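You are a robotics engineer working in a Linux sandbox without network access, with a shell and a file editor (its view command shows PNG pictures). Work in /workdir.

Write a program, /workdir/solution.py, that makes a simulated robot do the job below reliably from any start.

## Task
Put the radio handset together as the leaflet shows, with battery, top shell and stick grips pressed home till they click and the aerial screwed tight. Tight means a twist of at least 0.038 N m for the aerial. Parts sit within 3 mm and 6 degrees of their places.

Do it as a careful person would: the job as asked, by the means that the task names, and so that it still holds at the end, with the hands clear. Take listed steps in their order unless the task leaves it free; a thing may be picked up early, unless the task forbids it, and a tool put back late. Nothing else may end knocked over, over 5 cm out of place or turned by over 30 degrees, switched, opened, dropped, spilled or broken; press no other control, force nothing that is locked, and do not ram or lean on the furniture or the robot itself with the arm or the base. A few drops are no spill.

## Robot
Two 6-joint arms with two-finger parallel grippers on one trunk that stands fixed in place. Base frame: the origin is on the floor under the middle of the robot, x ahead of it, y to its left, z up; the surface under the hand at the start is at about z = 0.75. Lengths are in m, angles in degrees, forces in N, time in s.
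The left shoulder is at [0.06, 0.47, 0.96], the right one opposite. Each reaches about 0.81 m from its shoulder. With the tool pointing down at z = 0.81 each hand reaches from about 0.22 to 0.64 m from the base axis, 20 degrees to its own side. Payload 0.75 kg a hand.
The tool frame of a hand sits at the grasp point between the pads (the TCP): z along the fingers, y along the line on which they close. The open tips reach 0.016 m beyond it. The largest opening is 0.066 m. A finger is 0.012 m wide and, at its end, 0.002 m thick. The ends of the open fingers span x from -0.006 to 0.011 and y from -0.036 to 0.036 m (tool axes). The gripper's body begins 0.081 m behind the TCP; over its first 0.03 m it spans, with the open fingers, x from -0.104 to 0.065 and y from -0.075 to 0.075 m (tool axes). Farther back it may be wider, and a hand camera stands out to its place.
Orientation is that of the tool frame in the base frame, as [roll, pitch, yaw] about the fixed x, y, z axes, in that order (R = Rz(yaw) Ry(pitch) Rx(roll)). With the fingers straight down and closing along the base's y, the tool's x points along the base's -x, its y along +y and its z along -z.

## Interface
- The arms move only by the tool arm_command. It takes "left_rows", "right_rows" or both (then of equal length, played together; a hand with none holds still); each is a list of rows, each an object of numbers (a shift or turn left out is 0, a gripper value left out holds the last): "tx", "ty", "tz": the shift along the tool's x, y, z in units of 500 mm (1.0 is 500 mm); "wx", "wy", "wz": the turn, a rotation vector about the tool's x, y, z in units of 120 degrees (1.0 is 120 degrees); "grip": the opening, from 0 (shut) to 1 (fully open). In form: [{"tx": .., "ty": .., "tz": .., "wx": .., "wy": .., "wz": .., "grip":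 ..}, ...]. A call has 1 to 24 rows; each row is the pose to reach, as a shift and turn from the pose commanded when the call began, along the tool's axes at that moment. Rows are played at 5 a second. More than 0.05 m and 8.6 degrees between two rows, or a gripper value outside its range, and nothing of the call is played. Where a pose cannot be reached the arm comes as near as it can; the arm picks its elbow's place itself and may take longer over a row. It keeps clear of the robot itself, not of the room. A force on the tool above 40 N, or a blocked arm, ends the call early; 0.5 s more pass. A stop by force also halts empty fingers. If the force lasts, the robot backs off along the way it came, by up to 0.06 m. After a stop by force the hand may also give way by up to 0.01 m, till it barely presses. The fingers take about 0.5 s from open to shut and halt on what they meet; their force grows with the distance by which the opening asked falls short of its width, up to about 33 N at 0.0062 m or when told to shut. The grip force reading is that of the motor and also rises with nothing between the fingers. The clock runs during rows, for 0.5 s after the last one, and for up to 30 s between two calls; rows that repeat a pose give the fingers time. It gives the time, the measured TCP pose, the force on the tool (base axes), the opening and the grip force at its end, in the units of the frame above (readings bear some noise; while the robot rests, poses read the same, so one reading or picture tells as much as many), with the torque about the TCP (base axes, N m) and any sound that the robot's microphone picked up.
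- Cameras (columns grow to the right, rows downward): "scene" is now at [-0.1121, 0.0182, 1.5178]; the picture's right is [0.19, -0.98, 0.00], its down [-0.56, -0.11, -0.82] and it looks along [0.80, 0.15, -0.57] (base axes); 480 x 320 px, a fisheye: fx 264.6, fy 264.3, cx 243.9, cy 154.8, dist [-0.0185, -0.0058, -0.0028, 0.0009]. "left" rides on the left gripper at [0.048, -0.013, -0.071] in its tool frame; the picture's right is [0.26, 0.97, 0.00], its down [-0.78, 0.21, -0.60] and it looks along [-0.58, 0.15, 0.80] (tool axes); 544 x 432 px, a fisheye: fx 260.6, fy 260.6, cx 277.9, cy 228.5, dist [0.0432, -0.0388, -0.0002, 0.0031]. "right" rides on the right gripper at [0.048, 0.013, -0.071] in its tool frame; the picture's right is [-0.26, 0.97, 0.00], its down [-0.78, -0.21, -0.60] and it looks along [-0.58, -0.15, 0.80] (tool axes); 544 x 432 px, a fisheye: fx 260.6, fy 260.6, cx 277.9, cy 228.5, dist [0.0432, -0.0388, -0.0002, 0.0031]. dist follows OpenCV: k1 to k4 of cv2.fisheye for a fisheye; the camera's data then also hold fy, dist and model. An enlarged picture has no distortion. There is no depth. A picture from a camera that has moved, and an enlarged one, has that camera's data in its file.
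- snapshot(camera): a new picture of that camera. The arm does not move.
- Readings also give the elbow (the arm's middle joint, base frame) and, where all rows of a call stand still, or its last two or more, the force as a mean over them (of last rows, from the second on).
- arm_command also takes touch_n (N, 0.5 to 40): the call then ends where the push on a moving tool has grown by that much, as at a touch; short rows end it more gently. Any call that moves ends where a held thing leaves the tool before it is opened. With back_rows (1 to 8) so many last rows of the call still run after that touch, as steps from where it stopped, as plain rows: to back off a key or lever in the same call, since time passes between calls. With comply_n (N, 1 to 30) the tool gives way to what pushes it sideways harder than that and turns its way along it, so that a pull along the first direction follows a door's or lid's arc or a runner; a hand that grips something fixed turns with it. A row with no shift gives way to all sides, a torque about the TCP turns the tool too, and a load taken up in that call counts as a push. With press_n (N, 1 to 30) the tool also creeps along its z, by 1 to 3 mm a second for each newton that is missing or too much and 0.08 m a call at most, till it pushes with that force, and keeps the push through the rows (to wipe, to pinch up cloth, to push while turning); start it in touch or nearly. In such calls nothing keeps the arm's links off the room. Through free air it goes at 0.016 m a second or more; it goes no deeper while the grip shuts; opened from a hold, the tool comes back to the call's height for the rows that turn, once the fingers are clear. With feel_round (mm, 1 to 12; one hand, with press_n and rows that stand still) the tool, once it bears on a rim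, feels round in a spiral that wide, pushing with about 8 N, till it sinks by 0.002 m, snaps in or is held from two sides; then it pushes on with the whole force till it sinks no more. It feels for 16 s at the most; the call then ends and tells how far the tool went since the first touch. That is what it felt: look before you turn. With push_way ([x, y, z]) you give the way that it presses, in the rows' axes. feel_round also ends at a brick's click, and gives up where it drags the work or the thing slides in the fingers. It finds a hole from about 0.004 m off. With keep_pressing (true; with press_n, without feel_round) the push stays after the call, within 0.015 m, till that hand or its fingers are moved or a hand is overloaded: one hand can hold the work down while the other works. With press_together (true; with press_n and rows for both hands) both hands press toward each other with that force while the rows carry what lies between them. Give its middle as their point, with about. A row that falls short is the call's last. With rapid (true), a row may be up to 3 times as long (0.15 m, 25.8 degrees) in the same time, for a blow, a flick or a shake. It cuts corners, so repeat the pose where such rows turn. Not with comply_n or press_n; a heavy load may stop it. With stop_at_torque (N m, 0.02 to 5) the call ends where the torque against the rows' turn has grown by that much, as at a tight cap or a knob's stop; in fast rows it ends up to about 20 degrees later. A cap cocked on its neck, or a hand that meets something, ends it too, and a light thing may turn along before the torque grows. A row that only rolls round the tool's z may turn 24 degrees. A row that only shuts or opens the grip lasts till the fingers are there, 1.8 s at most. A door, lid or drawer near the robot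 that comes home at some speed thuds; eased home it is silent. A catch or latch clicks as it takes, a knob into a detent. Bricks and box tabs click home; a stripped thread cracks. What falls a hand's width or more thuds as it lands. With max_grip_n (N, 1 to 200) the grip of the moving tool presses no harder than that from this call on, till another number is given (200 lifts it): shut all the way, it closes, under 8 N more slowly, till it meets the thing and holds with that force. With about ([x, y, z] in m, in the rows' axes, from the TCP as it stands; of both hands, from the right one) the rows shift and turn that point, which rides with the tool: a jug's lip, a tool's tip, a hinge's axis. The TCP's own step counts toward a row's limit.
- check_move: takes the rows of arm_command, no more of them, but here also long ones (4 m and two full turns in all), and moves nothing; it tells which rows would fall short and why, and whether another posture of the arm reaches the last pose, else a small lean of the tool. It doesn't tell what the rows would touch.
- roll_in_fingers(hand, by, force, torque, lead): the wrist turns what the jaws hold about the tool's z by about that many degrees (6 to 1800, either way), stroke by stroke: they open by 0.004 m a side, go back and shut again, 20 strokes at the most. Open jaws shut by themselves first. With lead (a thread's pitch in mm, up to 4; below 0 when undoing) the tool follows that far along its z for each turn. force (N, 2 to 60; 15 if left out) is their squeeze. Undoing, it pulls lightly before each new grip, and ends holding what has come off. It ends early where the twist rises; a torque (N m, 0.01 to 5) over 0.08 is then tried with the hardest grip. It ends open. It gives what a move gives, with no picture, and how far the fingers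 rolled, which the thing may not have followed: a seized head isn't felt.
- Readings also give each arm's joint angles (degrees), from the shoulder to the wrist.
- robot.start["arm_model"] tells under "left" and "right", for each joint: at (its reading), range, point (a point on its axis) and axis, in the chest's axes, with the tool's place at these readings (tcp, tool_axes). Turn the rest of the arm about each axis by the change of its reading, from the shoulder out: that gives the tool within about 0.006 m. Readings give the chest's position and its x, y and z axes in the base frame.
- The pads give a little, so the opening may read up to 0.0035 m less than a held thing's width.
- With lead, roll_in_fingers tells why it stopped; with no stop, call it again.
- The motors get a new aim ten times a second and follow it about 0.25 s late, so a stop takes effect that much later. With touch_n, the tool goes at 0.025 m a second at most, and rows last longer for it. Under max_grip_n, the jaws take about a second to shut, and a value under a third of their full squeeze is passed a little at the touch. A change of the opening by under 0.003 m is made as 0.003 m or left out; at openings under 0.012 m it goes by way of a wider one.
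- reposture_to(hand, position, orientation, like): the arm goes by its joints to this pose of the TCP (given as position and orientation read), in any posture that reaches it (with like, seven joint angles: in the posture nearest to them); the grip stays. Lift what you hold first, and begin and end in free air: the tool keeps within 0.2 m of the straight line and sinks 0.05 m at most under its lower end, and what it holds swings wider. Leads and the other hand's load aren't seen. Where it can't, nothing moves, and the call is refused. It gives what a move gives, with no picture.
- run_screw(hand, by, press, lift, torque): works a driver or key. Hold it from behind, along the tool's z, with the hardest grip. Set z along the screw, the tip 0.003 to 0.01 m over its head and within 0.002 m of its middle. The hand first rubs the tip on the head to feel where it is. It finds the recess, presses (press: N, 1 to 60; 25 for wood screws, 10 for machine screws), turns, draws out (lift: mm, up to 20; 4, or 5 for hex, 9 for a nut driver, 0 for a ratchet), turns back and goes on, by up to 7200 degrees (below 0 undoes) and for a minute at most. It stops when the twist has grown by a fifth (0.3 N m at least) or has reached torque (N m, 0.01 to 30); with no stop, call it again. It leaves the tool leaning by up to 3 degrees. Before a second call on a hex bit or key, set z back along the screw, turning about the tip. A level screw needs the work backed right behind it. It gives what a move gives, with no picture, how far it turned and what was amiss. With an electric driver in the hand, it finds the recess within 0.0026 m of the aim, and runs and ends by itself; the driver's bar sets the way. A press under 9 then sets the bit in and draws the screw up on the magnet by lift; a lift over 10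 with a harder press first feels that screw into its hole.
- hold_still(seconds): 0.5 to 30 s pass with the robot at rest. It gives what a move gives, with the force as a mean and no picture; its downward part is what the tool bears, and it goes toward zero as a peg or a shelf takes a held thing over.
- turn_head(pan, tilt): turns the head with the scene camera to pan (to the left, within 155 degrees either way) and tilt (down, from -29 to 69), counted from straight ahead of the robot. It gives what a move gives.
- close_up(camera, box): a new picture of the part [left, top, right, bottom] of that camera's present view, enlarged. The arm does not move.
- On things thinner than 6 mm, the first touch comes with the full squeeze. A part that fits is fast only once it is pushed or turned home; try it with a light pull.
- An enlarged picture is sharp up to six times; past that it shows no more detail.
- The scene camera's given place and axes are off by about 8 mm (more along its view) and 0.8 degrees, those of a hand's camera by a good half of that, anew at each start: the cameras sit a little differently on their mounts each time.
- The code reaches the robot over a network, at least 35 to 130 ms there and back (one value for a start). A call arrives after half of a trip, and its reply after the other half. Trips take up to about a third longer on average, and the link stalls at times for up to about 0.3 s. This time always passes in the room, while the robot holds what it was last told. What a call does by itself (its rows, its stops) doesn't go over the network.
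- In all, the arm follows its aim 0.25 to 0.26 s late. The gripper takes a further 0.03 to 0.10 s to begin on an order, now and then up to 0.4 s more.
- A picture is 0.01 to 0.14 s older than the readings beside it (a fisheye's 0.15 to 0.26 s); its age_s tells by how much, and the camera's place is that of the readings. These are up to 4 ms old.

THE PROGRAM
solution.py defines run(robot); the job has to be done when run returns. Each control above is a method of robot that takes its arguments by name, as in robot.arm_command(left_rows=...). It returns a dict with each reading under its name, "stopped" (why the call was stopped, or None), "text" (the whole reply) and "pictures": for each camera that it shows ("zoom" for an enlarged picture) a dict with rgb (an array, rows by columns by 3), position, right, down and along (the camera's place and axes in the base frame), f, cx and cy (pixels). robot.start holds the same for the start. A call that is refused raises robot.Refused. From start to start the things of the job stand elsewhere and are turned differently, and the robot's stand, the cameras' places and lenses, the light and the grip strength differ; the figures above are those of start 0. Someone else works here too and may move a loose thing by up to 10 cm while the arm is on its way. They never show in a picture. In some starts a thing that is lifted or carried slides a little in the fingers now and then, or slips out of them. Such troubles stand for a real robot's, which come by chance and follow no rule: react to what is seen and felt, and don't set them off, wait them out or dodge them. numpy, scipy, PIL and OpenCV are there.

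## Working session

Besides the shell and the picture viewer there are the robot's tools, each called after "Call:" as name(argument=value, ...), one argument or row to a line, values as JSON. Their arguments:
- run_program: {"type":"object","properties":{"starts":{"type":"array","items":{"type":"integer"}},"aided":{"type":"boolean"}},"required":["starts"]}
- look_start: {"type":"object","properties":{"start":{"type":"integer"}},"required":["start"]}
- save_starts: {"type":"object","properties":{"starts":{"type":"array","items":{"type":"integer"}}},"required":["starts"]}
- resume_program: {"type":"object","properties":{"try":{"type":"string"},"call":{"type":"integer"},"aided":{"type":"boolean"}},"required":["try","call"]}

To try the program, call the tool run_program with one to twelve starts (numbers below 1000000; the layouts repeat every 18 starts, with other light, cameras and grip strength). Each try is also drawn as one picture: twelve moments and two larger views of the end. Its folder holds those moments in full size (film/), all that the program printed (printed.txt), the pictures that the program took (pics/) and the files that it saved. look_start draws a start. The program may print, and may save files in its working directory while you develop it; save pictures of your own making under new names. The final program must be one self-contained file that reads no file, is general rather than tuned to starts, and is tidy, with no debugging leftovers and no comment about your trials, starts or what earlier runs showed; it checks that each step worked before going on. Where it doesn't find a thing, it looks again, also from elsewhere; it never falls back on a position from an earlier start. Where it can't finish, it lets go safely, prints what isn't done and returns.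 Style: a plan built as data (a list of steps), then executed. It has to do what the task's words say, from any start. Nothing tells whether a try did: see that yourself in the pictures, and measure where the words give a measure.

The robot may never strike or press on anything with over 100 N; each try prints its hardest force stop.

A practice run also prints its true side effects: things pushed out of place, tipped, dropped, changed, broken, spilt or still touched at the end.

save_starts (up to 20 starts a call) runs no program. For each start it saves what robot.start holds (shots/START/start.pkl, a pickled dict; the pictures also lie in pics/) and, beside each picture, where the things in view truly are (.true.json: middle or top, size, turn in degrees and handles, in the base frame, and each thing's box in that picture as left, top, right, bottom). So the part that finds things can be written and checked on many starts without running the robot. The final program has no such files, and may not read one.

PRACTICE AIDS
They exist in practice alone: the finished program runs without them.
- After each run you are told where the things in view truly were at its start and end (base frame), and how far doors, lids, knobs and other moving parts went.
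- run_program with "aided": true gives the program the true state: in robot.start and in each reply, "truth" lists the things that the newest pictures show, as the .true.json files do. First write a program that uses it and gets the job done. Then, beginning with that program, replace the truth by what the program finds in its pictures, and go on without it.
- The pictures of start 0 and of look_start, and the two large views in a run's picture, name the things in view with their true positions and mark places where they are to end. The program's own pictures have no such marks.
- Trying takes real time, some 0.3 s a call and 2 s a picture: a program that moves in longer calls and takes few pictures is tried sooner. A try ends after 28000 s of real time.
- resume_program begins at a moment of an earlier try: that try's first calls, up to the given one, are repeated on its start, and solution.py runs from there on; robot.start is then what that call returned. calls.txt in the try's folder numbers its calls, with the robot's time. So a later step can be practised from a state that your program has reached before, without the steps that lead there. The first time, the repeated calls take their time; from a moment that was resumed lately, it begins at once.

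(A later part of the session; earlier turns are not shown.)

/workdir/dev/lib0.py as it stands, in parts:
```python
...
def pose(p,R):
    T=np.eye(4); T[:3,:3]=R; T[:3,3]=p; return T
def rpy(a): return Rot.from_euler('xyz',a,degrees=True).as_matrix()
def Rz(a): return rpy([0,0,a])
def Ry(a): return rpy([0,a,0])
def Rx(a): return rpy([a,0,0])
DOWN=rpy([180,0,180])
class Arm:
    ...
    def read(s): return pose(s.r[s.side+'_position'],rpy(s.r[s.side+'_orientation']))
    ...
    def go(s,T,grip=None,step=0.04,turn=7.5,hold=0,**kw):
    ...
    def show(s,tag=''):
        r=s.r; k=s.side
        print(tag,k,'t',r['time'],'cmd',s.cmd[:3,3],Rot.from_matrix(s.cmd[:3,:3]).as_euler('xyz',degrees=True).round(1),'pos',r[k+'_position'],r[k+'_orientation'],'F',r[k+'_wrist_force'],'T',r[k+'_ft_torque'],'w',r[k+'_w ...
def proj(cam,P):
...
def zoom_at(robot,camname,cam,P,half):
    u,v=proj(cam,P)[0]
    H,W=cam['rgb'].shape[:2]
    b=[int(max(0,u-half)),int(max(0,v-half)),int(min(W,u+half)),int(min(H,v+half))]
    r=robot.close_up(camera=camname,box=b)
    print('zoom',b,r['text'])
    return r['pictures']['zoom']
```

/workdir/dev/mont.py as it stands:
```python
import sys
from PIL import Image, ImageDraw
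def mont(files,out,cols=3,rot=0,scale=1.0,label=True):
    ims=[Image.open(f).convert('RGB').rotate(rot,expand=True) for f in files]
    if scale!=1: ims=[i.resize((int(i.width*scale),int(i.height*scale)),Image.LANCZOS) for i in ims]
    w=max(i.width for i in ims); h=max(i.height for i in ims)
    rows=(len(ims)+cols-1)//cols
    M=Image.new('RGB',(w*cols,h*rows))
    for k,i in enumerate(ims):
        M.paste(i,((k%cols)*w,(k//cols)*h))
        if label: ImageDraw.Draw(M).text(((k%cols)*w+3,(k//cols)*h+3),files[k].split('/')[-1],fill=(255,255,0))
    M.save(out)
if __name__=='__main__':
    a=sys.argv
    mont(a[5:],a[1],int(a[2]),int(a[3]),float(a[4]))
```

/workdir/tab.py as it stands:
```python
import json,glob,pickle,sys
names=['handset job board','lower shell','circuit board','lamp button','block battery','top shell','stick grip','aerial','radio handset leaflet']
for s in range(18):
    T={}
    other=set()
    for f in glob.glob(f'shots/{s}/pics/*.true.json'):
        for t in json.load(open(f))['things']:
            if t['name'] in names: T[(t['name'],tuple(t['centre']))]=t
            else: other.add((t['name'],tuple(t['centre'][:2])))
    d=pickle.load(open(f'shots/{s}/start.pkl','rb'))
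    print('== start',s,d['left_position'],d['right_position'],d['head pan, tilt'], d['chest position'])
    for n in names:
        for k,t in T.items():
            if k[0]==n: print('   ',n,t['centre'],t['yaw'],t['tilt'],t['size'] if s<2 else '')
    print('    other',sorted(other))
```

View /workdir/m2.png

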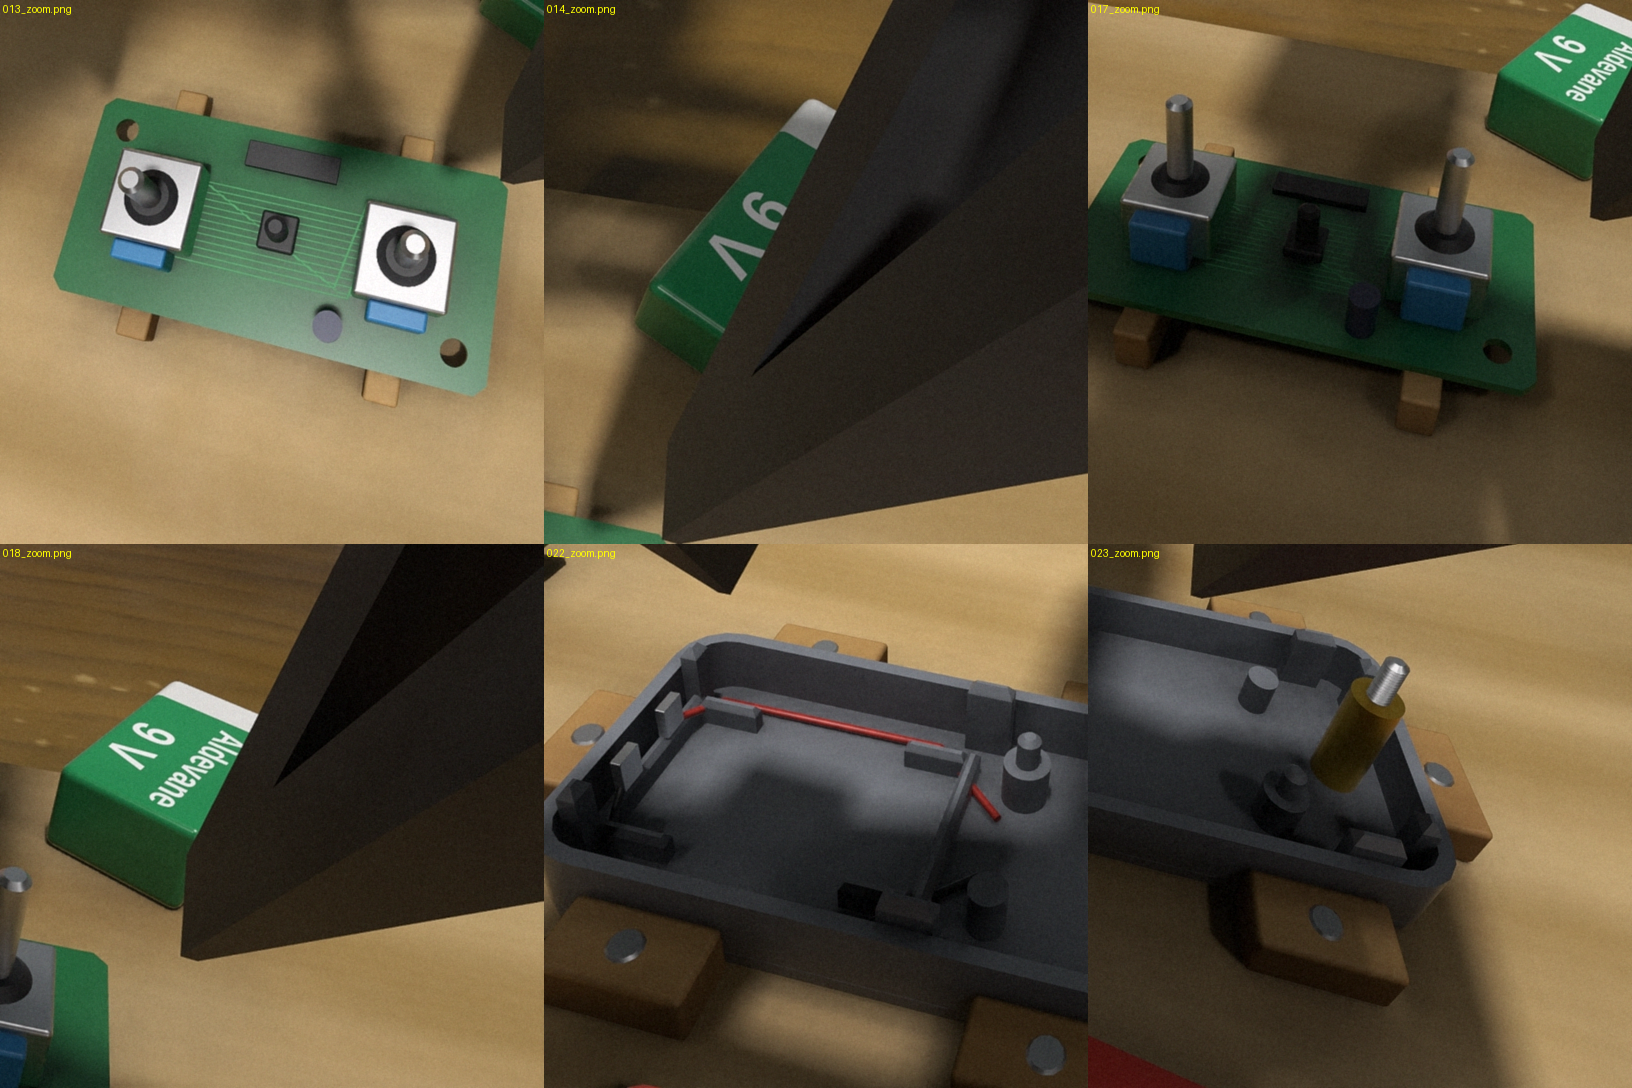

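View /workdir/m.png

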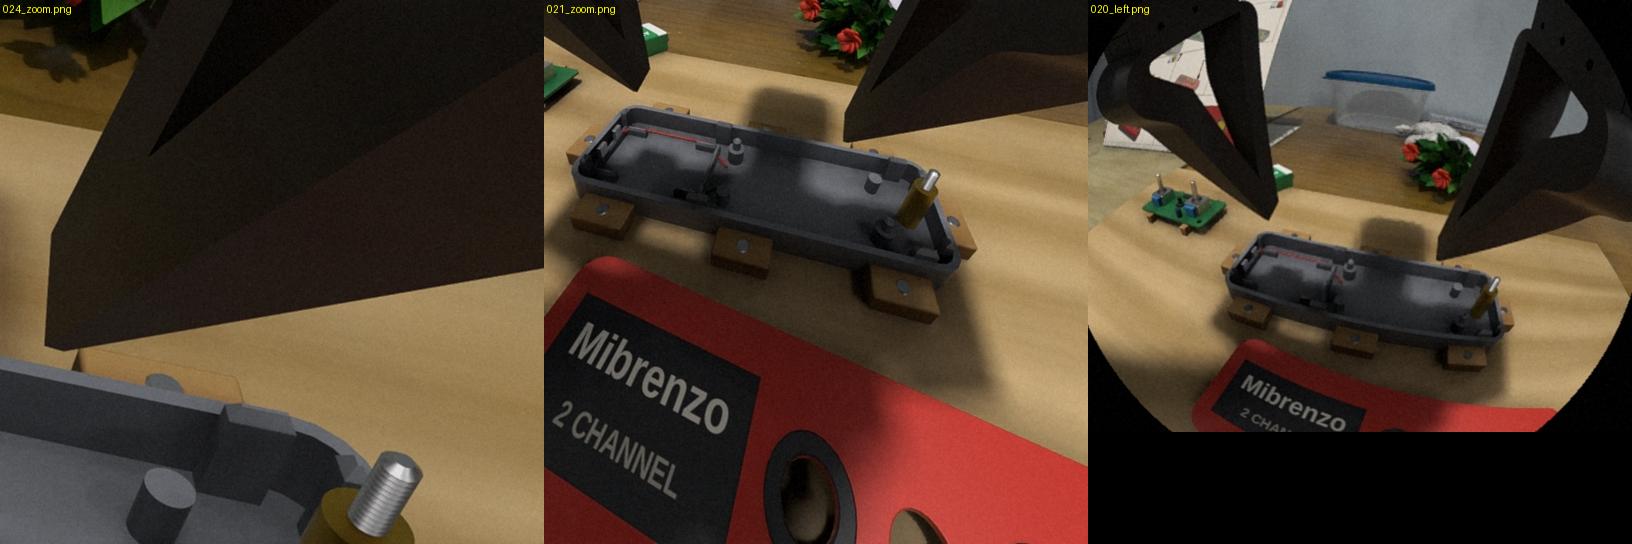

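Call:
save_starts(
  starts=[18,19,20,33,37,55,119,1000,5003,77777],
)

```text
shots/18: start.pkl, pics/000_scene.true.json, pics/000_right.true.json, pics/000_left.true.json
shots/19: start.pkl, pics/000_scene.true.json, pics/000_right.true.json, pics/000_left.true.json
shots/20: start.pkl, pics/000_scene.true.json, pics/000_right.true.json, pics/000_left.true.json
shots/33: start.pkl, pics/000_scene.true.json, pics/000_right.true.json, pics/000_left.true.json
shots/37: start.pkl, pics/000_scene.true.json, pics/000_right.true.json, pics/000_left.true.json
shots/55: start.pkl, pics/000_scene.true.json, pics/000_right.true.json, pics/000_left.true.json
shots/119: start.pkl, pics/000_scene.true.json, pics/000_right.true.json, pics/000_left.true.json
shots/1000: start.pkl, pics/000_scene.true.json, pics/000_right.true.json, pics/000_left.true.json
shots/5003: start.pkl, pics/000_scene.true.json, pics/000_right.true.json, pics/000_left.true.json
shots/77777: start.pkl, pics/000_scene.true.json, pics/000_right.true.json, pics/000_left.true.json
```

```bash
cd /workdir; python3 dev/mont.py m.png 6 180 0.55 $(for s in $(seq 0 17); do echo shots/$s/pics/000_right.png; done); sed -i 's/for s in range(18):/for s in map(int,sys.argv[1:]):/' tab.py; python3 tab.py 18 19 37 55 119 | grep -v -e other -e leaflet -e aerial -e job -e circuit
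```

```text
== start 18 [0.3088, 0.1736, 1.055] [0.2712, -0.1001, 1.0777] [20.0, 65.1] [0.0001, -0.0001, 0.96]
    lower shell [0.365, 0.1, 0.781] -90.0 0 
    lamp button [0.435, 0.037, 0.773] -41.0 0 
    block battery [0.47, 0.216, 0.773] 151.0 0 
    top shell [0.279, 0.073, 0.771] -97.0 0 
    stick grip [0.365, -0.207, 0.759] -38.0 0 
    stick grip [0.25, -0.073, 0.773] 30.0 0 
== start 19 [0.3376, 0.2476, 1.0791] [0.3457, -0.0644, 1.0091] [-2.9, 49.2] [-0.0, 0.0001, 0.96]
    lower shell [0.365, 0.0, 0.781] -90.0 0 
    block battery [0.305, 0.21, 0.773] 31.0 0 
    top shell [0.407, -0.226, 0.771] -76.0 0 
    stick grip [0.245, 0.173, 0.773] -68.0 0 
    stick grip [0.269, -0.134, 0.773] -164.0 0 
== start 37 [0.3098, 0.1713, 1.0739] [0.2836, -0.0512, 1.0518] [23.4, 64.3] [0.0001, -0.0, 0.96]
    lower shell [0.365, 0.0, 0.781] -90.0 0 
    lamp button [0.501, 0.084, 0.756] 88.0 95 
    block battery [0.305, 0.21, 0.773] 31.0 0 
    top shell [0.407, -0.226, 0.771] -75.0 0 
    stick grip [0.245, 0.173, 0.773] -68.0 0 
    stick grip [0.269, -0.134, 0.773] -164.0 0 
== start 55 [0.3484, 0.2316, 1.0722] [0.3478, -0.0495, 0.9694] [-29.3, 41.8] [0.0, 0.0001, 0.9599]
    lower shell [0.365, 0.0, 0.781] -90.0 0 
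    block battery [0.305, 0.21, 0.773] 31.0 0 
    top shell [0.407, -0.226, 0.771] -75.0 0 
    stick grip [0.245, 0.173, 0.773] -68.0 0 
    stick grip [0.269, -0.134, 0.773] -164.0 0 
== start 119 [0.3866, 0.4256, 1.0576] [0.3477, -0.0463, 0.9697] [5.1, 31.0] [0.0001, -0.0001, 0.9599]
    lower shell [0.465, 0.1, 0.781] -90.0 0 
    lamp button [0.55, -0.094, 0.773] -139.0 0 
    block battery [0.576, 0.306, 0.773] -166.0 0 
    top shell [0.423, -0.218, 0.757] 8.0 0 
    stick grip [0.339, 0.279, 0.773] -91.0 0 
    stick grip [0.533, 0.037, 0.773] -71.0 0 
```

View /workdir/m.png

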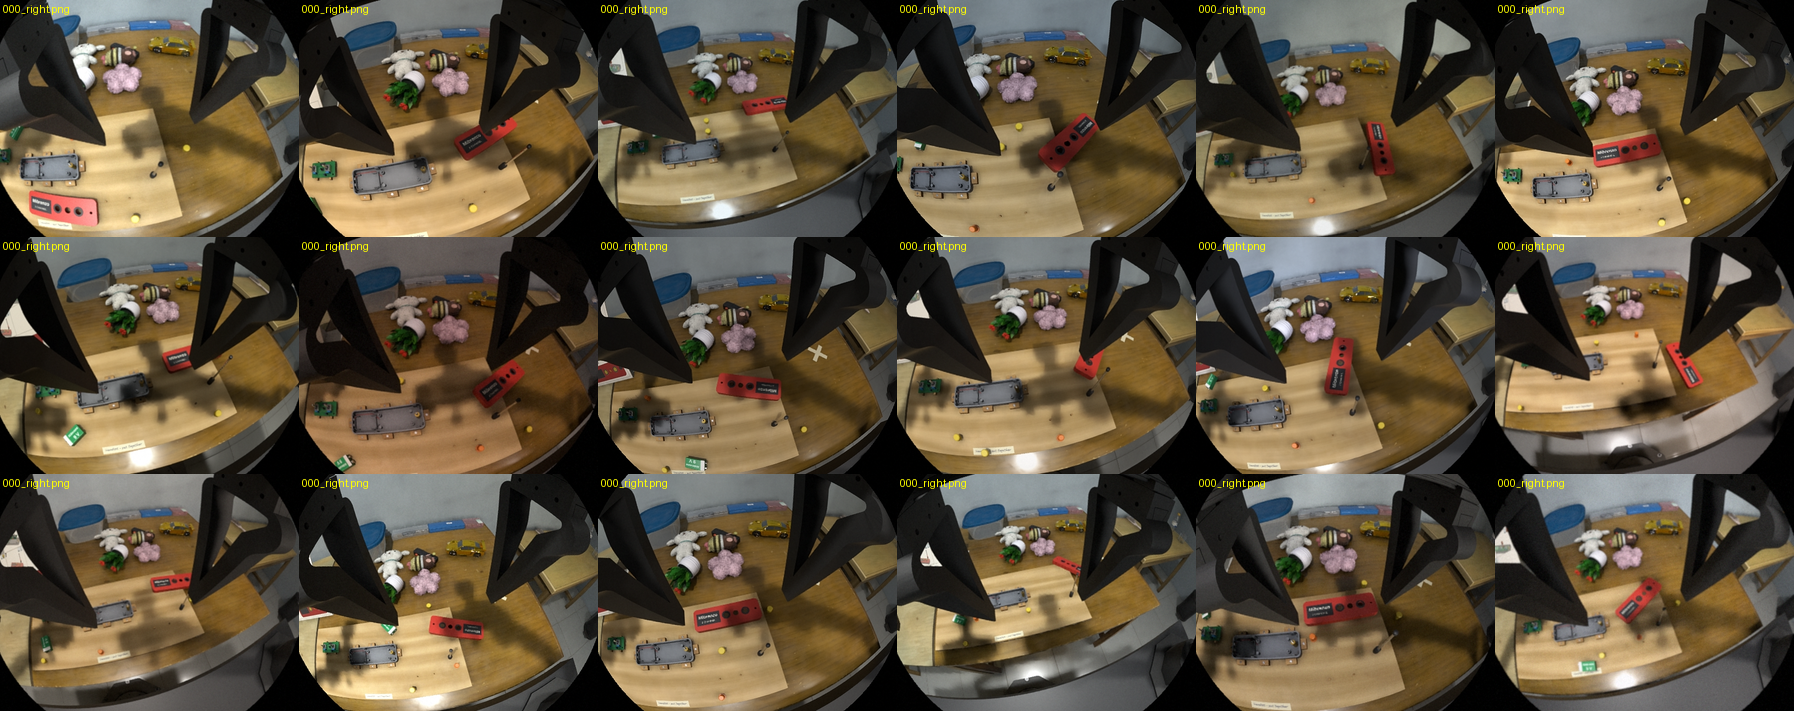

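```bash
cd /workdir; cat >> dev/lib0.py <<'E'
CAMP={'left':np.array([0.048,-0.013,-0.071]),'right':np.array([0.048,0.013,-0.071])}
def view(robot,A,P,R,cpos,half,safe=None):
    T=pose(np.array(cpos)-R@CAMP[A.side],R)
    if safe:
        U=A.cmd.copy(); U[2,3]=max(safe,U[2,3]); A.go(U)
        U=T.copy(); U[2,3]=max(safe,U[2,3]); A.go(U)
    A.go(T,hold=2); A.show()
    cam=robot.snapshot(camera=A.side)['pictures'][A.side]
    for p,h in zip(P,half): zoom_at(robot,A.side,cam,p,h)
    return cam
def aim(robot,A,P,yaw,pitch,dist,half,safe=None,off=(0,-0.3),more=()):
    # camera looks at P; tool yawed and pitched
    R=Rz(yaw)@Ry(pitch)@DOWN
    sg=1 if A.side=='left' else -1
    al=np.array([-0.58,0.15*sg,0.80]); dn=np.array([-0.78,0.21*sg,-0.60]); rt=np.array([0.26*sg,0.97,0])
    d=al+off[0]*rt+off[1]*dn; d/=np.linalg.norm(d)
    return view(robot,A,[P]+[m[0] for m in more],R,np.array(P)-dist*R@d,[half]+[m[1] for m in more],safe)
E
cat > dev/e1.py <<'E'
def run(robot):
    L=Arm(robot,'left'); R=Arm(robot,'right')
    R.go(pose([0.30,-0.25,1.0],DOWN))
    BT=np.array([0.47,0.216,0.773]); LB=[0.435,0.037,0.773]
    aim(robot,L,BT,0,10,0.16,55,safe=0.9)
    aim(robot,L,BT,-90,-25,0.15,55,safe=0.9)
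    aim(robot,L,BT,-120,-25,0.15,55,safe=0.9)
    aim(robot,L,LB,-45,-40,0.14,45,safe=0.9)
    aim(robot,L,LB,0,10,0.14,45,safe=0.9)
    L.go(pose([0.30,0.3,1.0],DOWN))
    G=[0.365,-0.207,0.759]; A=np.array([0.325,-0.122,0.77])
    aim(robot,R,G,45,-40,0.14,45,safe=0.92)
    aim(robot,R,A,90,-35,0.17,45,safe=0.92,more=[(A+[0,0,0.04],120)])
    aim(robot,R,A+[0,0,0.10],90,-45,0.15,45,safe=0.92,more=[(A+[0,0,0.05],120)])
    aim(robot,R,[0.355,0.0,0.764],45,0,0.3,140,safe=0.95,more=[([0.3,0.0,0.764],50),([0.3,-0.07,0.764],50)])
E
cat dev/lib0.py dev/e1.py > solution.py
```

```text
(no output)
```

Call:
run_program(
  starts=[0],
)

```text
start 0: the program ran to its end; ended at 48 s after 51 calls; force stops 0; side effects: none; picture: runs/008_start0/film.png
truly, at the start (base frame, m): circuit board middle [0.4, 0.27, 0.786], turned -90.0 degrees; lamp button middle [0.435, 0.037, 0.773], turned -41.0 degrees; block battery middle [0.47, 0.216, 0.773], turned 151.0 degrees; top shell middle [0.279, 0.073, 0.771], turned -97.0 degrees; stick grip middle [0.365, -0.207, 0.759], turned -38.0 degrees; stick grip middle [0.25, -0.073, 0.773], turned 30.0 degrees; aerial middle [0.325, -0.122, 0.822], turned -90.0 degrees; lower shell middle [0.365, 0.1, 0.781], turned -90.0 degrees; handset job board middle [0.355, 0.1, 0.761], turned -90.0 degrees; plush flower middle [0.592, -0.099, 0.768]; artificial plant middle [0.583, 0.034, 0.781], turned -129.0 degrees; striped plush pig middle [0.684, -0.101, 0.776]; drive stick middle [0.712, -0.154, 0.787], turned to -0.0 degrees (shut 0.0, open 25.0); radio handset leaflet middle [0.638, 0.502, 0.883], turned -89.0 degrees
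truly, at the end (base frame, m): circuit board middle [0.4, 0.27, 0.786], turned -90.0 degrees; lamp button middle [0.435, 0.037, 0.773], turned -41.0 degrees; block battery middle [0.47, 0.216, 0.773], turned 151.0 degrees; top shell middle [0.279, 0.073, 0.771], turned -97.0 degrees; stick grip middle [0.365, -0.207, 0.759], turned -38.0 degrees; stick grip middle [0.25, -0.073, 0.773], turned 30.0 degrees; aerial middle [0.325, -0.122, 0.822], turned -90.0 degrees; lower shell middle [0.365, 0.1, 0.781], turned -90.0 degrees; handset job board middle [0.355, 0.1, 0.761], turned -90.0 degrees; artificial plant middle [0.583, 0.034, 0.781], turned -129.0 degrees; plush flower middle [0.592, -0.099, 0.768]; radio handset leaflet middle [0.638, 0.502, 0.883], turned -89.0 degrees; striped plush pig middle [0.684, -0.101, 0.776]
truly, parts that move: drive stick turns from 0 (shut) to 25 (open) degrees: -0 at the start, -0 to -0 on the way, -0 at the end; light button slides from 0 (shut) to 3 (open) mm: -0 at the start, -0 to -0 on the way, -0 at the end; front wheels turns from 0 (shut) to 360 (open) degrees: 0 at the start, 0 to 0 on the way, 0 at the end; rear wheels turns from 0 (shut) to 360 (open) degrees: 0 at the start, 0 to 0 on the way, 0 at the end
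 left t 5.3 cmd [0.4788 0.2157 0.852 ] [180. -10. 180.] pos [0.48, 0.2145, 0.8586] [-179.5, -9.5, -179.7] F [0.9, -0.5, 3.7] T [0.15, 0.07, 0.1] w 0.066 0.1 stop None
zoom [222, 92, 332, 202] 4.36 times; it has an f, cx and cy of its own
 left t 11.0 cmd [0.4705 0.2472 0.8357] [180.  25.  90.] pos [0.472, 0.2432, 0.8404] [179.3, 25.4, 89.4] F [2.3, -1.3, 4.4] T [0.08, 0.1, -0.05] w 0.066 0.0 stop None
zoom [220, 87, 330, 197] 4.30 times; it has an f, cx and cy of its own
 left t 15.1 cmd [0.486  0.2427 0.8357] [180.  25.  60.] pos [0.4895, 0.24, 0.8404] [179.7, 25.0, 60.1] F [0.5, -0.7, 3.6] T [0.1, 0.09, 0.02] w 0.066 0.1 stop None
zoom [214, 90, 324, 200] 4.31 times; it has an f, cx and cy of its own
 left t 20.4 cmd [0.4093 0.0646 0.8204] [180.  40. 135.] pos [0.4138, 0.0621, 0.8268] [179.4, 40.4, 134.9] F [0.0, -0.5, 2.8] T [0.1, 0.01, 0.02] w 0.066 0.1 stop None
zoom [229, 91, 319, 181] 5.22 times; it has an f, cx and cy of its own
 left t 25.4 cmd [0.447  0.0383 0.8324] [180. -10. 180.] pos [0.4489, 0.0376, 0.8291] [-178.7, -6.0, 176.1] F [6.6, -8.3, 1.5] T [0.05, 0.13, 0.1] w 0.066 0.1 stop None
zoom [233, 98, 323, 188] 5.34 times; it has an f, cx and cy of its own
 right t 33.5 cmd [ 0.3393 -0.2346  0.8064] [ 180.   40. -135.] pos [0.3426, -0.23, 0.8126] [179.9, 41.1, -135.0] F [0.4, 2.8, 4.1] T [-0.22, 0.04, -0.04] w 0.066 0.1 stop None
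zoom [233, 88, 323, 178] 5.20 times; it has an f, cx and cy of its own
 right t 39.3 cmd [ 0.3238 -0.1798  0.8379] [180.  35. -90.] pos [0.3278, -0.1763, 0.8426] [-179.2, 35.8, -89.7] F [2.2, 0.4, 3.0] T [0.06, 0.06, 0.03] w 0.066 0.1 stop None
zoom [242, 95, 332, 185] 5.26 times; it has an f, cx and cy of its own
zoom [178, 76, 418, 316] 1.85 times; it has an f, cx and cy of its own
 right t 42.9 cmd [ 0.3255 -0.1727  0.9182] [180.  45. -90.] pos [0.3252, -0.1697, 0.9232] [-179.4, 45.8, -89.2] F [1.5, 2.0, 3.8] T [-0.06, 0.09, -0.01] w 0.066 0.0 stop None
zoom [235, 96, 325, 186] 5.30 times; it has an f, cx and cy of its own
zoom [146, 0, 386, 195] 1.49 times; it has an f, cx and cy of its own
 right t 47.4 cmd [ 0.3101 -0.0279  0.9749] [-180.    0. -135.] pos [0.3098, -0.0305, 0.9767] [-179.9, 0.1, -134.8] F [-7.7, -15.0, -4.7] T [0.13, 0.01, 0.12] w 0.066 0.1 stop None
zoom [143, 11, 423, 291] 1.28 times; it has an f, cx and cy of its own
zoom [260, 61, 360, 161] 4.15 times; it has an f, cx and cy of its own
zoom [202, 28, 302, 128] 3.58 times; it has an f, cx and cy of its own
```

```bash
cd /workdir/runs/008_start0/pics; python3 /workdir/dev/mont.py /workdir/m.png 4 180 0.85 $(ls *zoom.png | head -12)
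```

```text
(no output)
```

View /workdir/m.png

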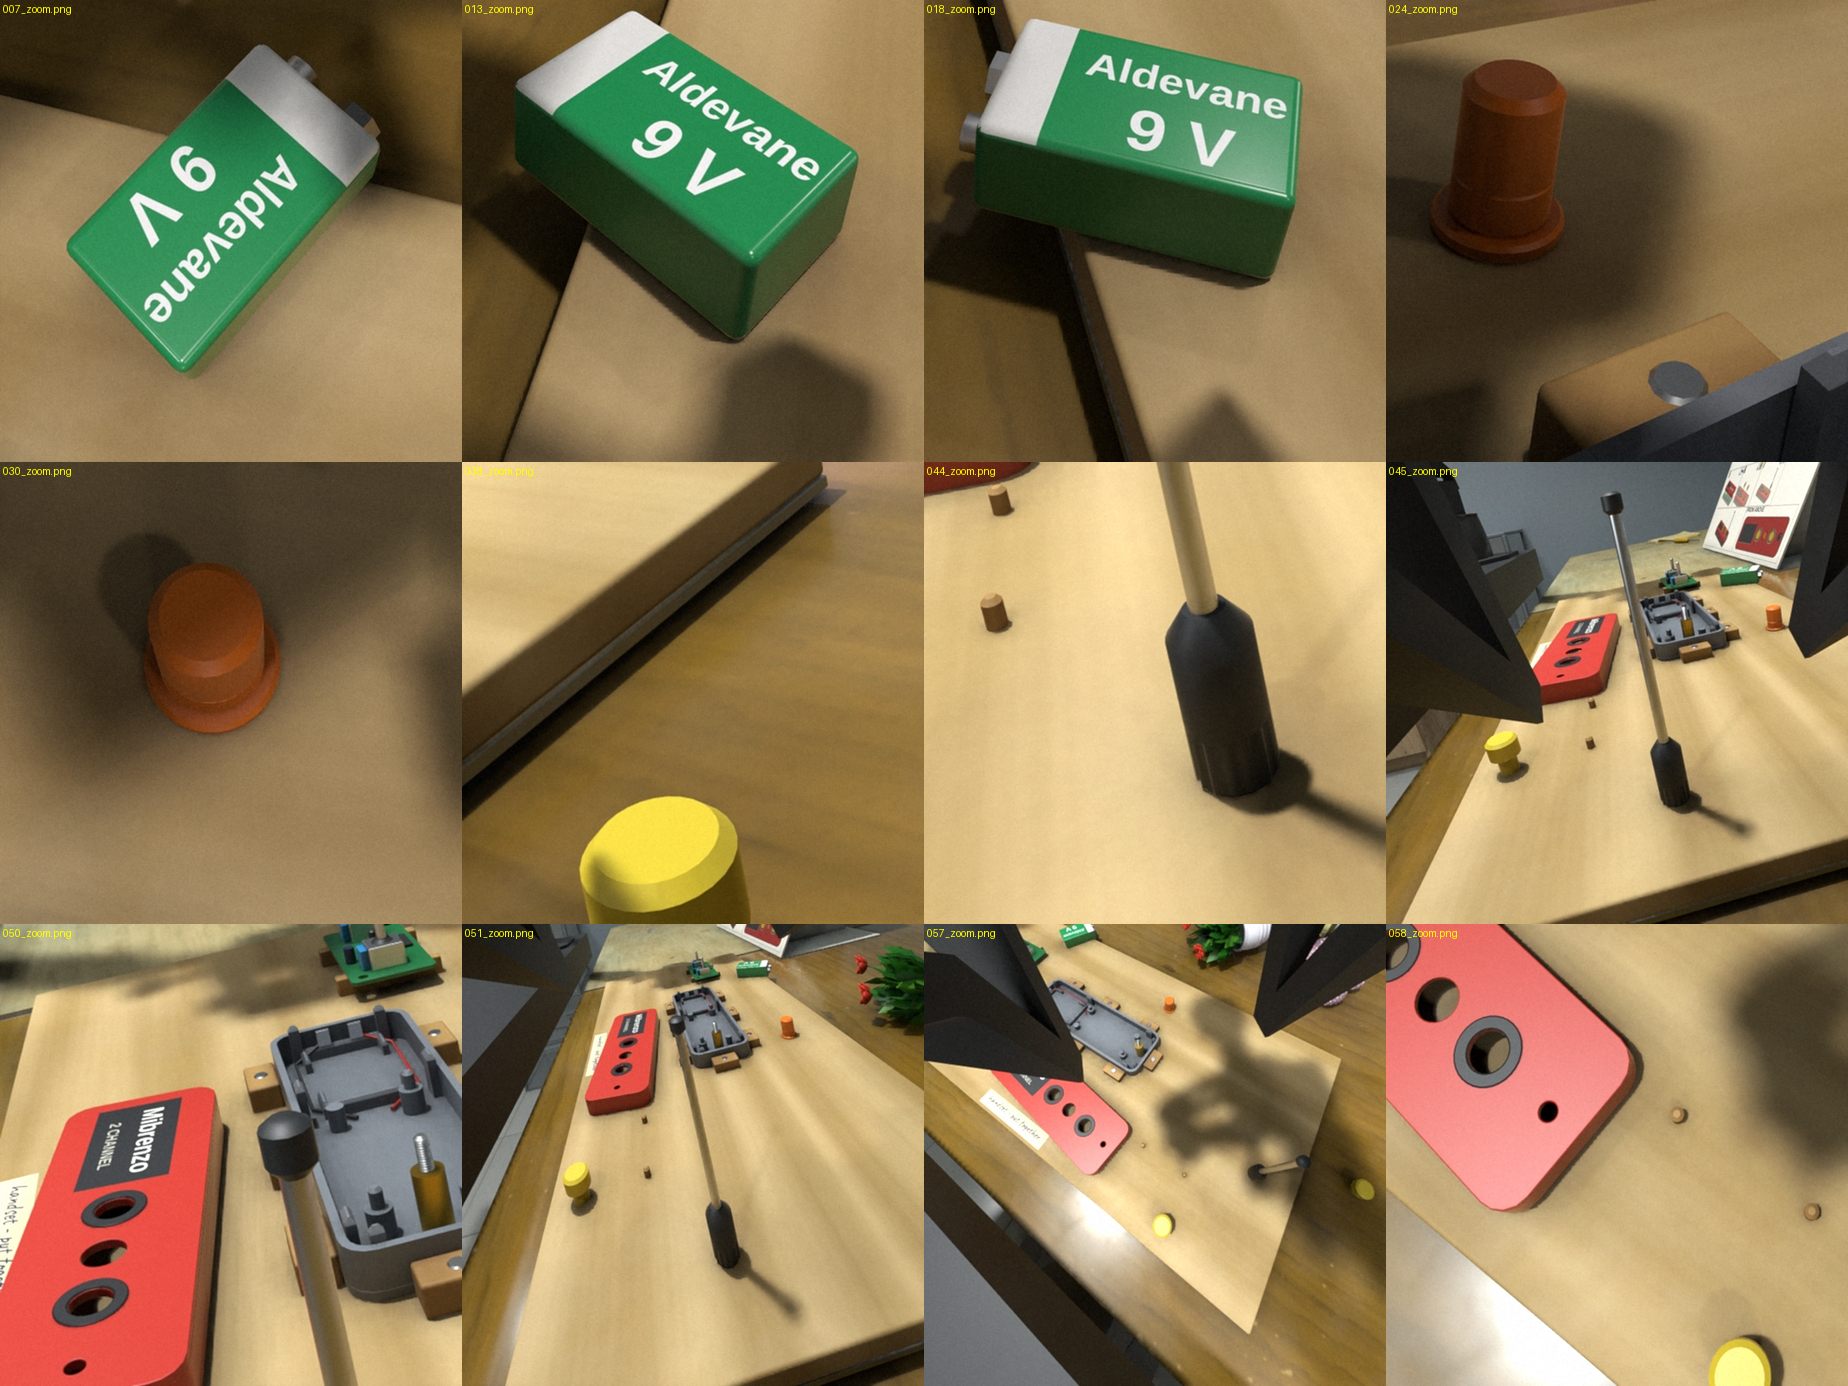

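```bash
cd /workdir; cat >> dev/lib0.py <<'E'
REC=[]
def record(robot,A,P,half,tag=''):
    T=A.read(); sg=1 if A.side=='left' else -1
    c0=robot.start['pictures'][A.side]; T0=pose(robot.start[A.side+'_position'],rpy(robot.start[A.side+'_orientation']))
    D=T@np.linalg.inv(T0)
    cam=dict(c0); cam['position']=D[:3,:3]@c0['position']+D[:3,3]
    for k in ('right','down','along'): cam[k]=D[:3,:3]@c0[k]
    u,v=proj(cam,P)[0]
    b=[int(max(0,u-half)),int(max(0,v-half)),int(min(544,u+half)),int(min(432,v+half))]
    z=robot.close_up(camera=A.side,box=b)['pictures']['zoom']
    REC.append(dict(side=A.side,tag=tag,cam=z,r={k:v for k,v in A.r.items() if k not in('pictures','text')},cmd=A.cmd.copy(),box=b))
def campose(A,P,yaw,pitch,dist,roll=0,off=(0,-0.35)):
    R=Rz(yaw)@Ry(pitch)@Rx(roll)@DOWN
    sg=1 if A.side=='left' else -1
    al=np.array([-0.58,0.15*sg,0.80]); dn=np.array([-0.78,0.21*sg,-0.60]); rt=np.array([0.26*sg,0.97,0])
    d=al+off[0]*rt+off[1]*dn; d/=np.linalg.norm(d)
    return pose(np.array(P)-dist*R@d-R@CAMP[A.side],R)
def reachable(A,T,lim=0.585):
    w=T[:3,3]-0.2*T[:3,2]
    return np.linalg.norm(w-np.array([0.06,0.47 if A.side=='left' else -0.47,0.96]))<lim
E
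cat > dev/e1.py <<'E'
def run(robot):
    L=Arm(robot,'left'); R=Arm(robot,'right')
    S=np.array([0.365,0.0,0.775])
    rng=np.random.default_rng(0)
    for A,O,sg in ((L,R,1),(R,L,-1)):
        O.go(pose([0.30,-0.35*sg,1.0],DOWN))
        views=[]
        while len(views)<26:
            yaw=-sg*rng.uniform(-40,130); T=campose(A,S,yaw,rng.uniform(-30,15),rng.uniform(0.15,0.25),rng.uniform(-15,15))
            if reachable(A,T) and T[2,3]>0.845 and sg*T[1,3]>-0.03: views.append((yaw,T))
        for yaw,T in sorted(views,key=lambda v:v[0]):
            A.go(T,hold=2); A.show(); record(robot,A,S,135,'far')
        T=pose([0.365,0.04*sg,0.84],Rz(-90*sg)@DOWN)
        A.go(T,hold=2); A.show(); record(robot,A,S,100,'near')
        for d in ([1,0,0],[-1,0,0],[0,1,0],[0,-1,0],[0,0,1],[0,0,-1]):
            U=T.copy(); U[:3,3]+=0.015*np.array(d)
            A.go(U,hold=2); A.show(); record(robot,A,S,100,'off')
            A.go(T,hold=2); A.show(); record(robot,A,S,100,'back')
        A.go(pose([0.30,0.1*sg,1.0],DOWN))
    pickle.dump(dict(rec=REC,start={k:v for k,v in robot.start.items()}),open('rec.pkl','wb'))
E
cat dev/lib0.py dev/e1.py > solution.py
```

```text
(no output)
```

Call:
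run_program(
  starts=[1],
)

```text
start 1: the program ran to its end; ended at 138 s after 160 calls; force stops 0; side effects: none; picture: runs/009_start1/film.png
truly, at the start (base frame, m): circuit board middle [0.4, 0.17, 0.786], turned -90.0 degrees; lamp button middle [0.501, 0.084, 0.756], turned 88.0 degrees; block battery middle [0.305, 0.21, 0.773], turned 31.0 degrees; top shell middle [0.407, -0.226, 0.771], turned -75.0 degrees; stick grip middle [0.245, 0.173, 0.773], turned -68.0 degrees; stick grip middle [0.269, -0.134, 0.773], turned -164.0 degrees; aerial middle [0.325, -0.222, 0.822], turned -90.0 degrees; lower shell middle [0.365, 0.0, 0.781], turned -90.0 degrees; handset job board middle [0.355, 0.0, 0.761], turned -90.0 degrees; radio handset leaflet middle [0.612, 0.369, 0.883], turned -91.0 degrees; artificial plant middle [0.583, -0.066, 0.781], turned -129.0 degrees; plush flower middle [0.592, -0.199, 0.768]; striped plush pig middle [0.684, -0.201, 0.776]; plush puppy middle [0.74, -0.069, 0.768]
truly, at the end (base frame, m): circuit board middle [0.4, 0.17, 0.786], turned -90.0 degrees; lamp button middle [0.501, 0.084, 0.756], turned 88.0 degrees; block battery middle [0.305, 0.21, 0.773], turned 31.0 degrees; top shell middle [0.407, -0.226, 0.771], turned -75.0 degrees; stick grip middle [0.245, 0.173, 0.773], turned -68.0 degrees; stick grip middle [0.269, -0.134, 0.773], turned -164.0 degrees; aerial middle [0.325, -0.222, 0.822], turned -90.0 degrees; lower shell middle [0.365, 0.0, 0.781], turned -90.0 degrees; handset job board middle [0.355, 0.0, 0.761], turned -90.0 degrees; radio handset leaflet middle [0.612, 0.369, 0.883], turned -91.0 degrees; artificial plant middle [0.583, -0.066, 0.781], turned -129.0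 degrees; plush flower middle [0.592, -0.199, 0.768]; striped plush pig middle [0.684, -0.201, 0.776]
stop None
 right t 118.0 cmd [ 0.3759 -0.0197  0.8605] [-176.8   14.2  -50.5] pos [0.3745, -0.0194, 0.8521] [-177.8, 14.0, -50.8] F [8.0, 9.8, -3.4] T [-0.13, -0.03, -0.05] w 0.0659 0.0 stop None
 right t 120.2 cmd [ 0.365 -0.04   0.84 ] [-180.    0.  -90.] pos [0.3666, -0.0423, 0.8405] [180.0, 0.1, -90.0] F [-7.5, -11.5, 0.1] T [0.12, -0.03, 0.09] w 0.0659 0.1 stop None
 right t 121.4 cmd [ 0.38 -0.04  0.84] [-180.    0.  -90.] pos [0.3786, -0.0401, 0.8424] [180.0, 0.1, -90.0] F [-10.6, -12.4, 0.5] T [0.12, -0.03, -0.16] w 0.0659 0.0 stop None
 right t 122.6 cmd [ 0.365 -0.04   0.84 ] [-180.    0.  -90.] pos [0.368, -0.042, 0.8324] [179.6, -0.5, -89.9] F [10.3, 14.1, -3.0] T [-0.04, 0.11, 0.08] w 0.0659 0.0 stop None
 right t 124.0 cmd [ 0.35 -0.04  0.84] [-180.    0.  -90.] pos [0.3523, -0.0414, 0.8325] [179.6, -0.5, -89.8] F [9.9, 13.4, -2.9] T [-0.08, 0.15, 0.07] w 0.0659 0.0 stop None
 right t 125.2 cmd [ 0.365 -0.04   0.84 ] [-180.    0.  -90.] pos [0.3638, -0.0413, 0.8415] [-179.9, 0.1, -90.0] F [-9.6, -12.4, 0.8] T [0.12, 0.0, -0.12] w 0.0659 0.0 stop None
 right t 126.4 cmd [ 0.365 -0.025  0.84 ] [-180.    0.  -90.] pos [0.3661, -0.0292, 0.842] [180.0, 0.0, -89.9] F [-9.0, -13.9, 0.9] T [0.1, -0.05, 0.09] w 0.0659 0.1 stop None
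 right t 127.6 cmd [ 0.365 -0.04   0.84 ] [-180.    0.  -90.] pos [0.3628, -0.038, 0.8319] [179.6, -0.6, -89.9] F [9.7, 14.9, -3.4] T [-0.07, 0.09, -0.13] w 0.0659 0.0 stop None
 right t 128.8 cmd [ 0.365 -0.055  0.84 ] [-180.    0.  -90.] pos [0.364, -0.0535, 0.8321] [179.6, -0.5, -89.9] F [9.5, 13.5, -3.3] T [-0.04, 0.07, -0.12] w 0.0659 0.1 stop None
 right t 130.0 cmd [ 0.365 -0.04   0.84 ] [-180.    0.  -90.] pos [0.3672, -0.0425, 0.8423] [-179.9, 0.1, -89.9] F [-7.8, -12.6, -0.2] T [0.05, 0.03, 0.13] w 0.0659 0.1 stop None
 right t 131.2 cmd [ 0.365 -0.04   0.855] [-180.    0.  -90.] pos [0.3663, -0.0436, 0.8484] [179.5, -0.6, -89.9] F [-4.0, -6.0, -3.0] T [0.13, -0.02, 0.06] w 0.0659 0.1 stop None
 right t 132.4 cmd [ 0.365 -0.04   0.84 ] [-180.    0.  -90.] pos [0.3698, -0.0389, 0.847] [-179.6, 0.7, -89.9] F [2.1, 0.0, 3.6] T [-0.1, 0.09, 0.09] w 0.0659 0.1 stop None
 right t 133.6 cmd [ 0.365 -0.04   0.825] [-180.    0.  -90.] pos [0.3693, -0.0392, 0.8316] [-179.5, 0.7, -89.9] F [2.2, 2.4, 3.5] T [-0.09, 0.11, 0.06] w 0.0659 0.0 stop None
 right t 134.8 cmd [ 0.365 -0.04   0.84 ] [-180.    0.  -90.] pos [0.3661, -0.0437, 0.8326] [179.5, -0.6, -90.0] F [-4.2, -5.4, -3.8] T [0.11, -0.04, 0.11] w 0.0659 0.0 stop None
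```

```bash
cd /workdir; ls runs/*start1 | head -20
```

```text
runs/002_start1:
pics

runs/009_start1:
calls.txt
film
film.png
pics
printed.txt
rec.pkl
solution.py
```

```bash
cd /workdir; python3 - <<'E'
import pickle,numpy as np
from PIL import Image
d=pickle.load(open('runs/009_start1/rec.pkl','rb'))
R=d['rec']
print(len(R))
for i in (0,5,26): print({k:(v.shape if k=='rgb' else v) for k,v in R[i]['cam'].items()},R[i]['box'])
M=Image.new('RGB',(272*7,272*4))
for k,i in enumerate(list(range(0,27,2))+list(range(39,66,2))):
    M.paste(Image.fromarray(R[i]['cam']['rgb']).resize((272,272)).rotate(180),((k%7)*272,(k//7)*272))
M.save('m.png')
E
```

```text
78
{'position': array([0.4738, 0.1287, 0.9423]), 'right': array([ 0.8964, -0.3108, -0.316 ]), 'down': array([ 0.0921, -0.5666,  0.8189]), 'along': array([-0.4336, -0.7631, -0.4792]), 'f': 347.1, 'cx': 290.3, 'cy': 459.1, 'age_s': 0.175, 'rgb': (544, 544, 3)} [136, 9, 406, 279]
{'position': array([0.3776, 0.0798, 1.0081]), 'right': array([ 0.9931,  0.0932, -0.0705]), 'down': array([ 0.1168, -0.794 ,  0.5966]), 'along': array([-4.000e-04, -6.008e-01, -7.994e-01]), 'f': 347.4, 'cx': 285.0, 'cy': 458.1, 'age_s': 0.178, 'rgb': (544, 544, 3)} [138, 9, 408, 279]
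{'position': array([0.355 , 0.0921, 0.9105]), 'right': array([0.9637, 0.2669, 0.0058]), 'down': array([ 0.2126, -0.7804,  0.588 ]), 'along': array([ 0.1614, -0.5654, -0.8088]), 'f': 624.1, 'cx': 348.5, 'cy': 306.5, 'age_s': 0.183, 'rgb': (544, 544, 3)} [152, 117, 352, 317]
```

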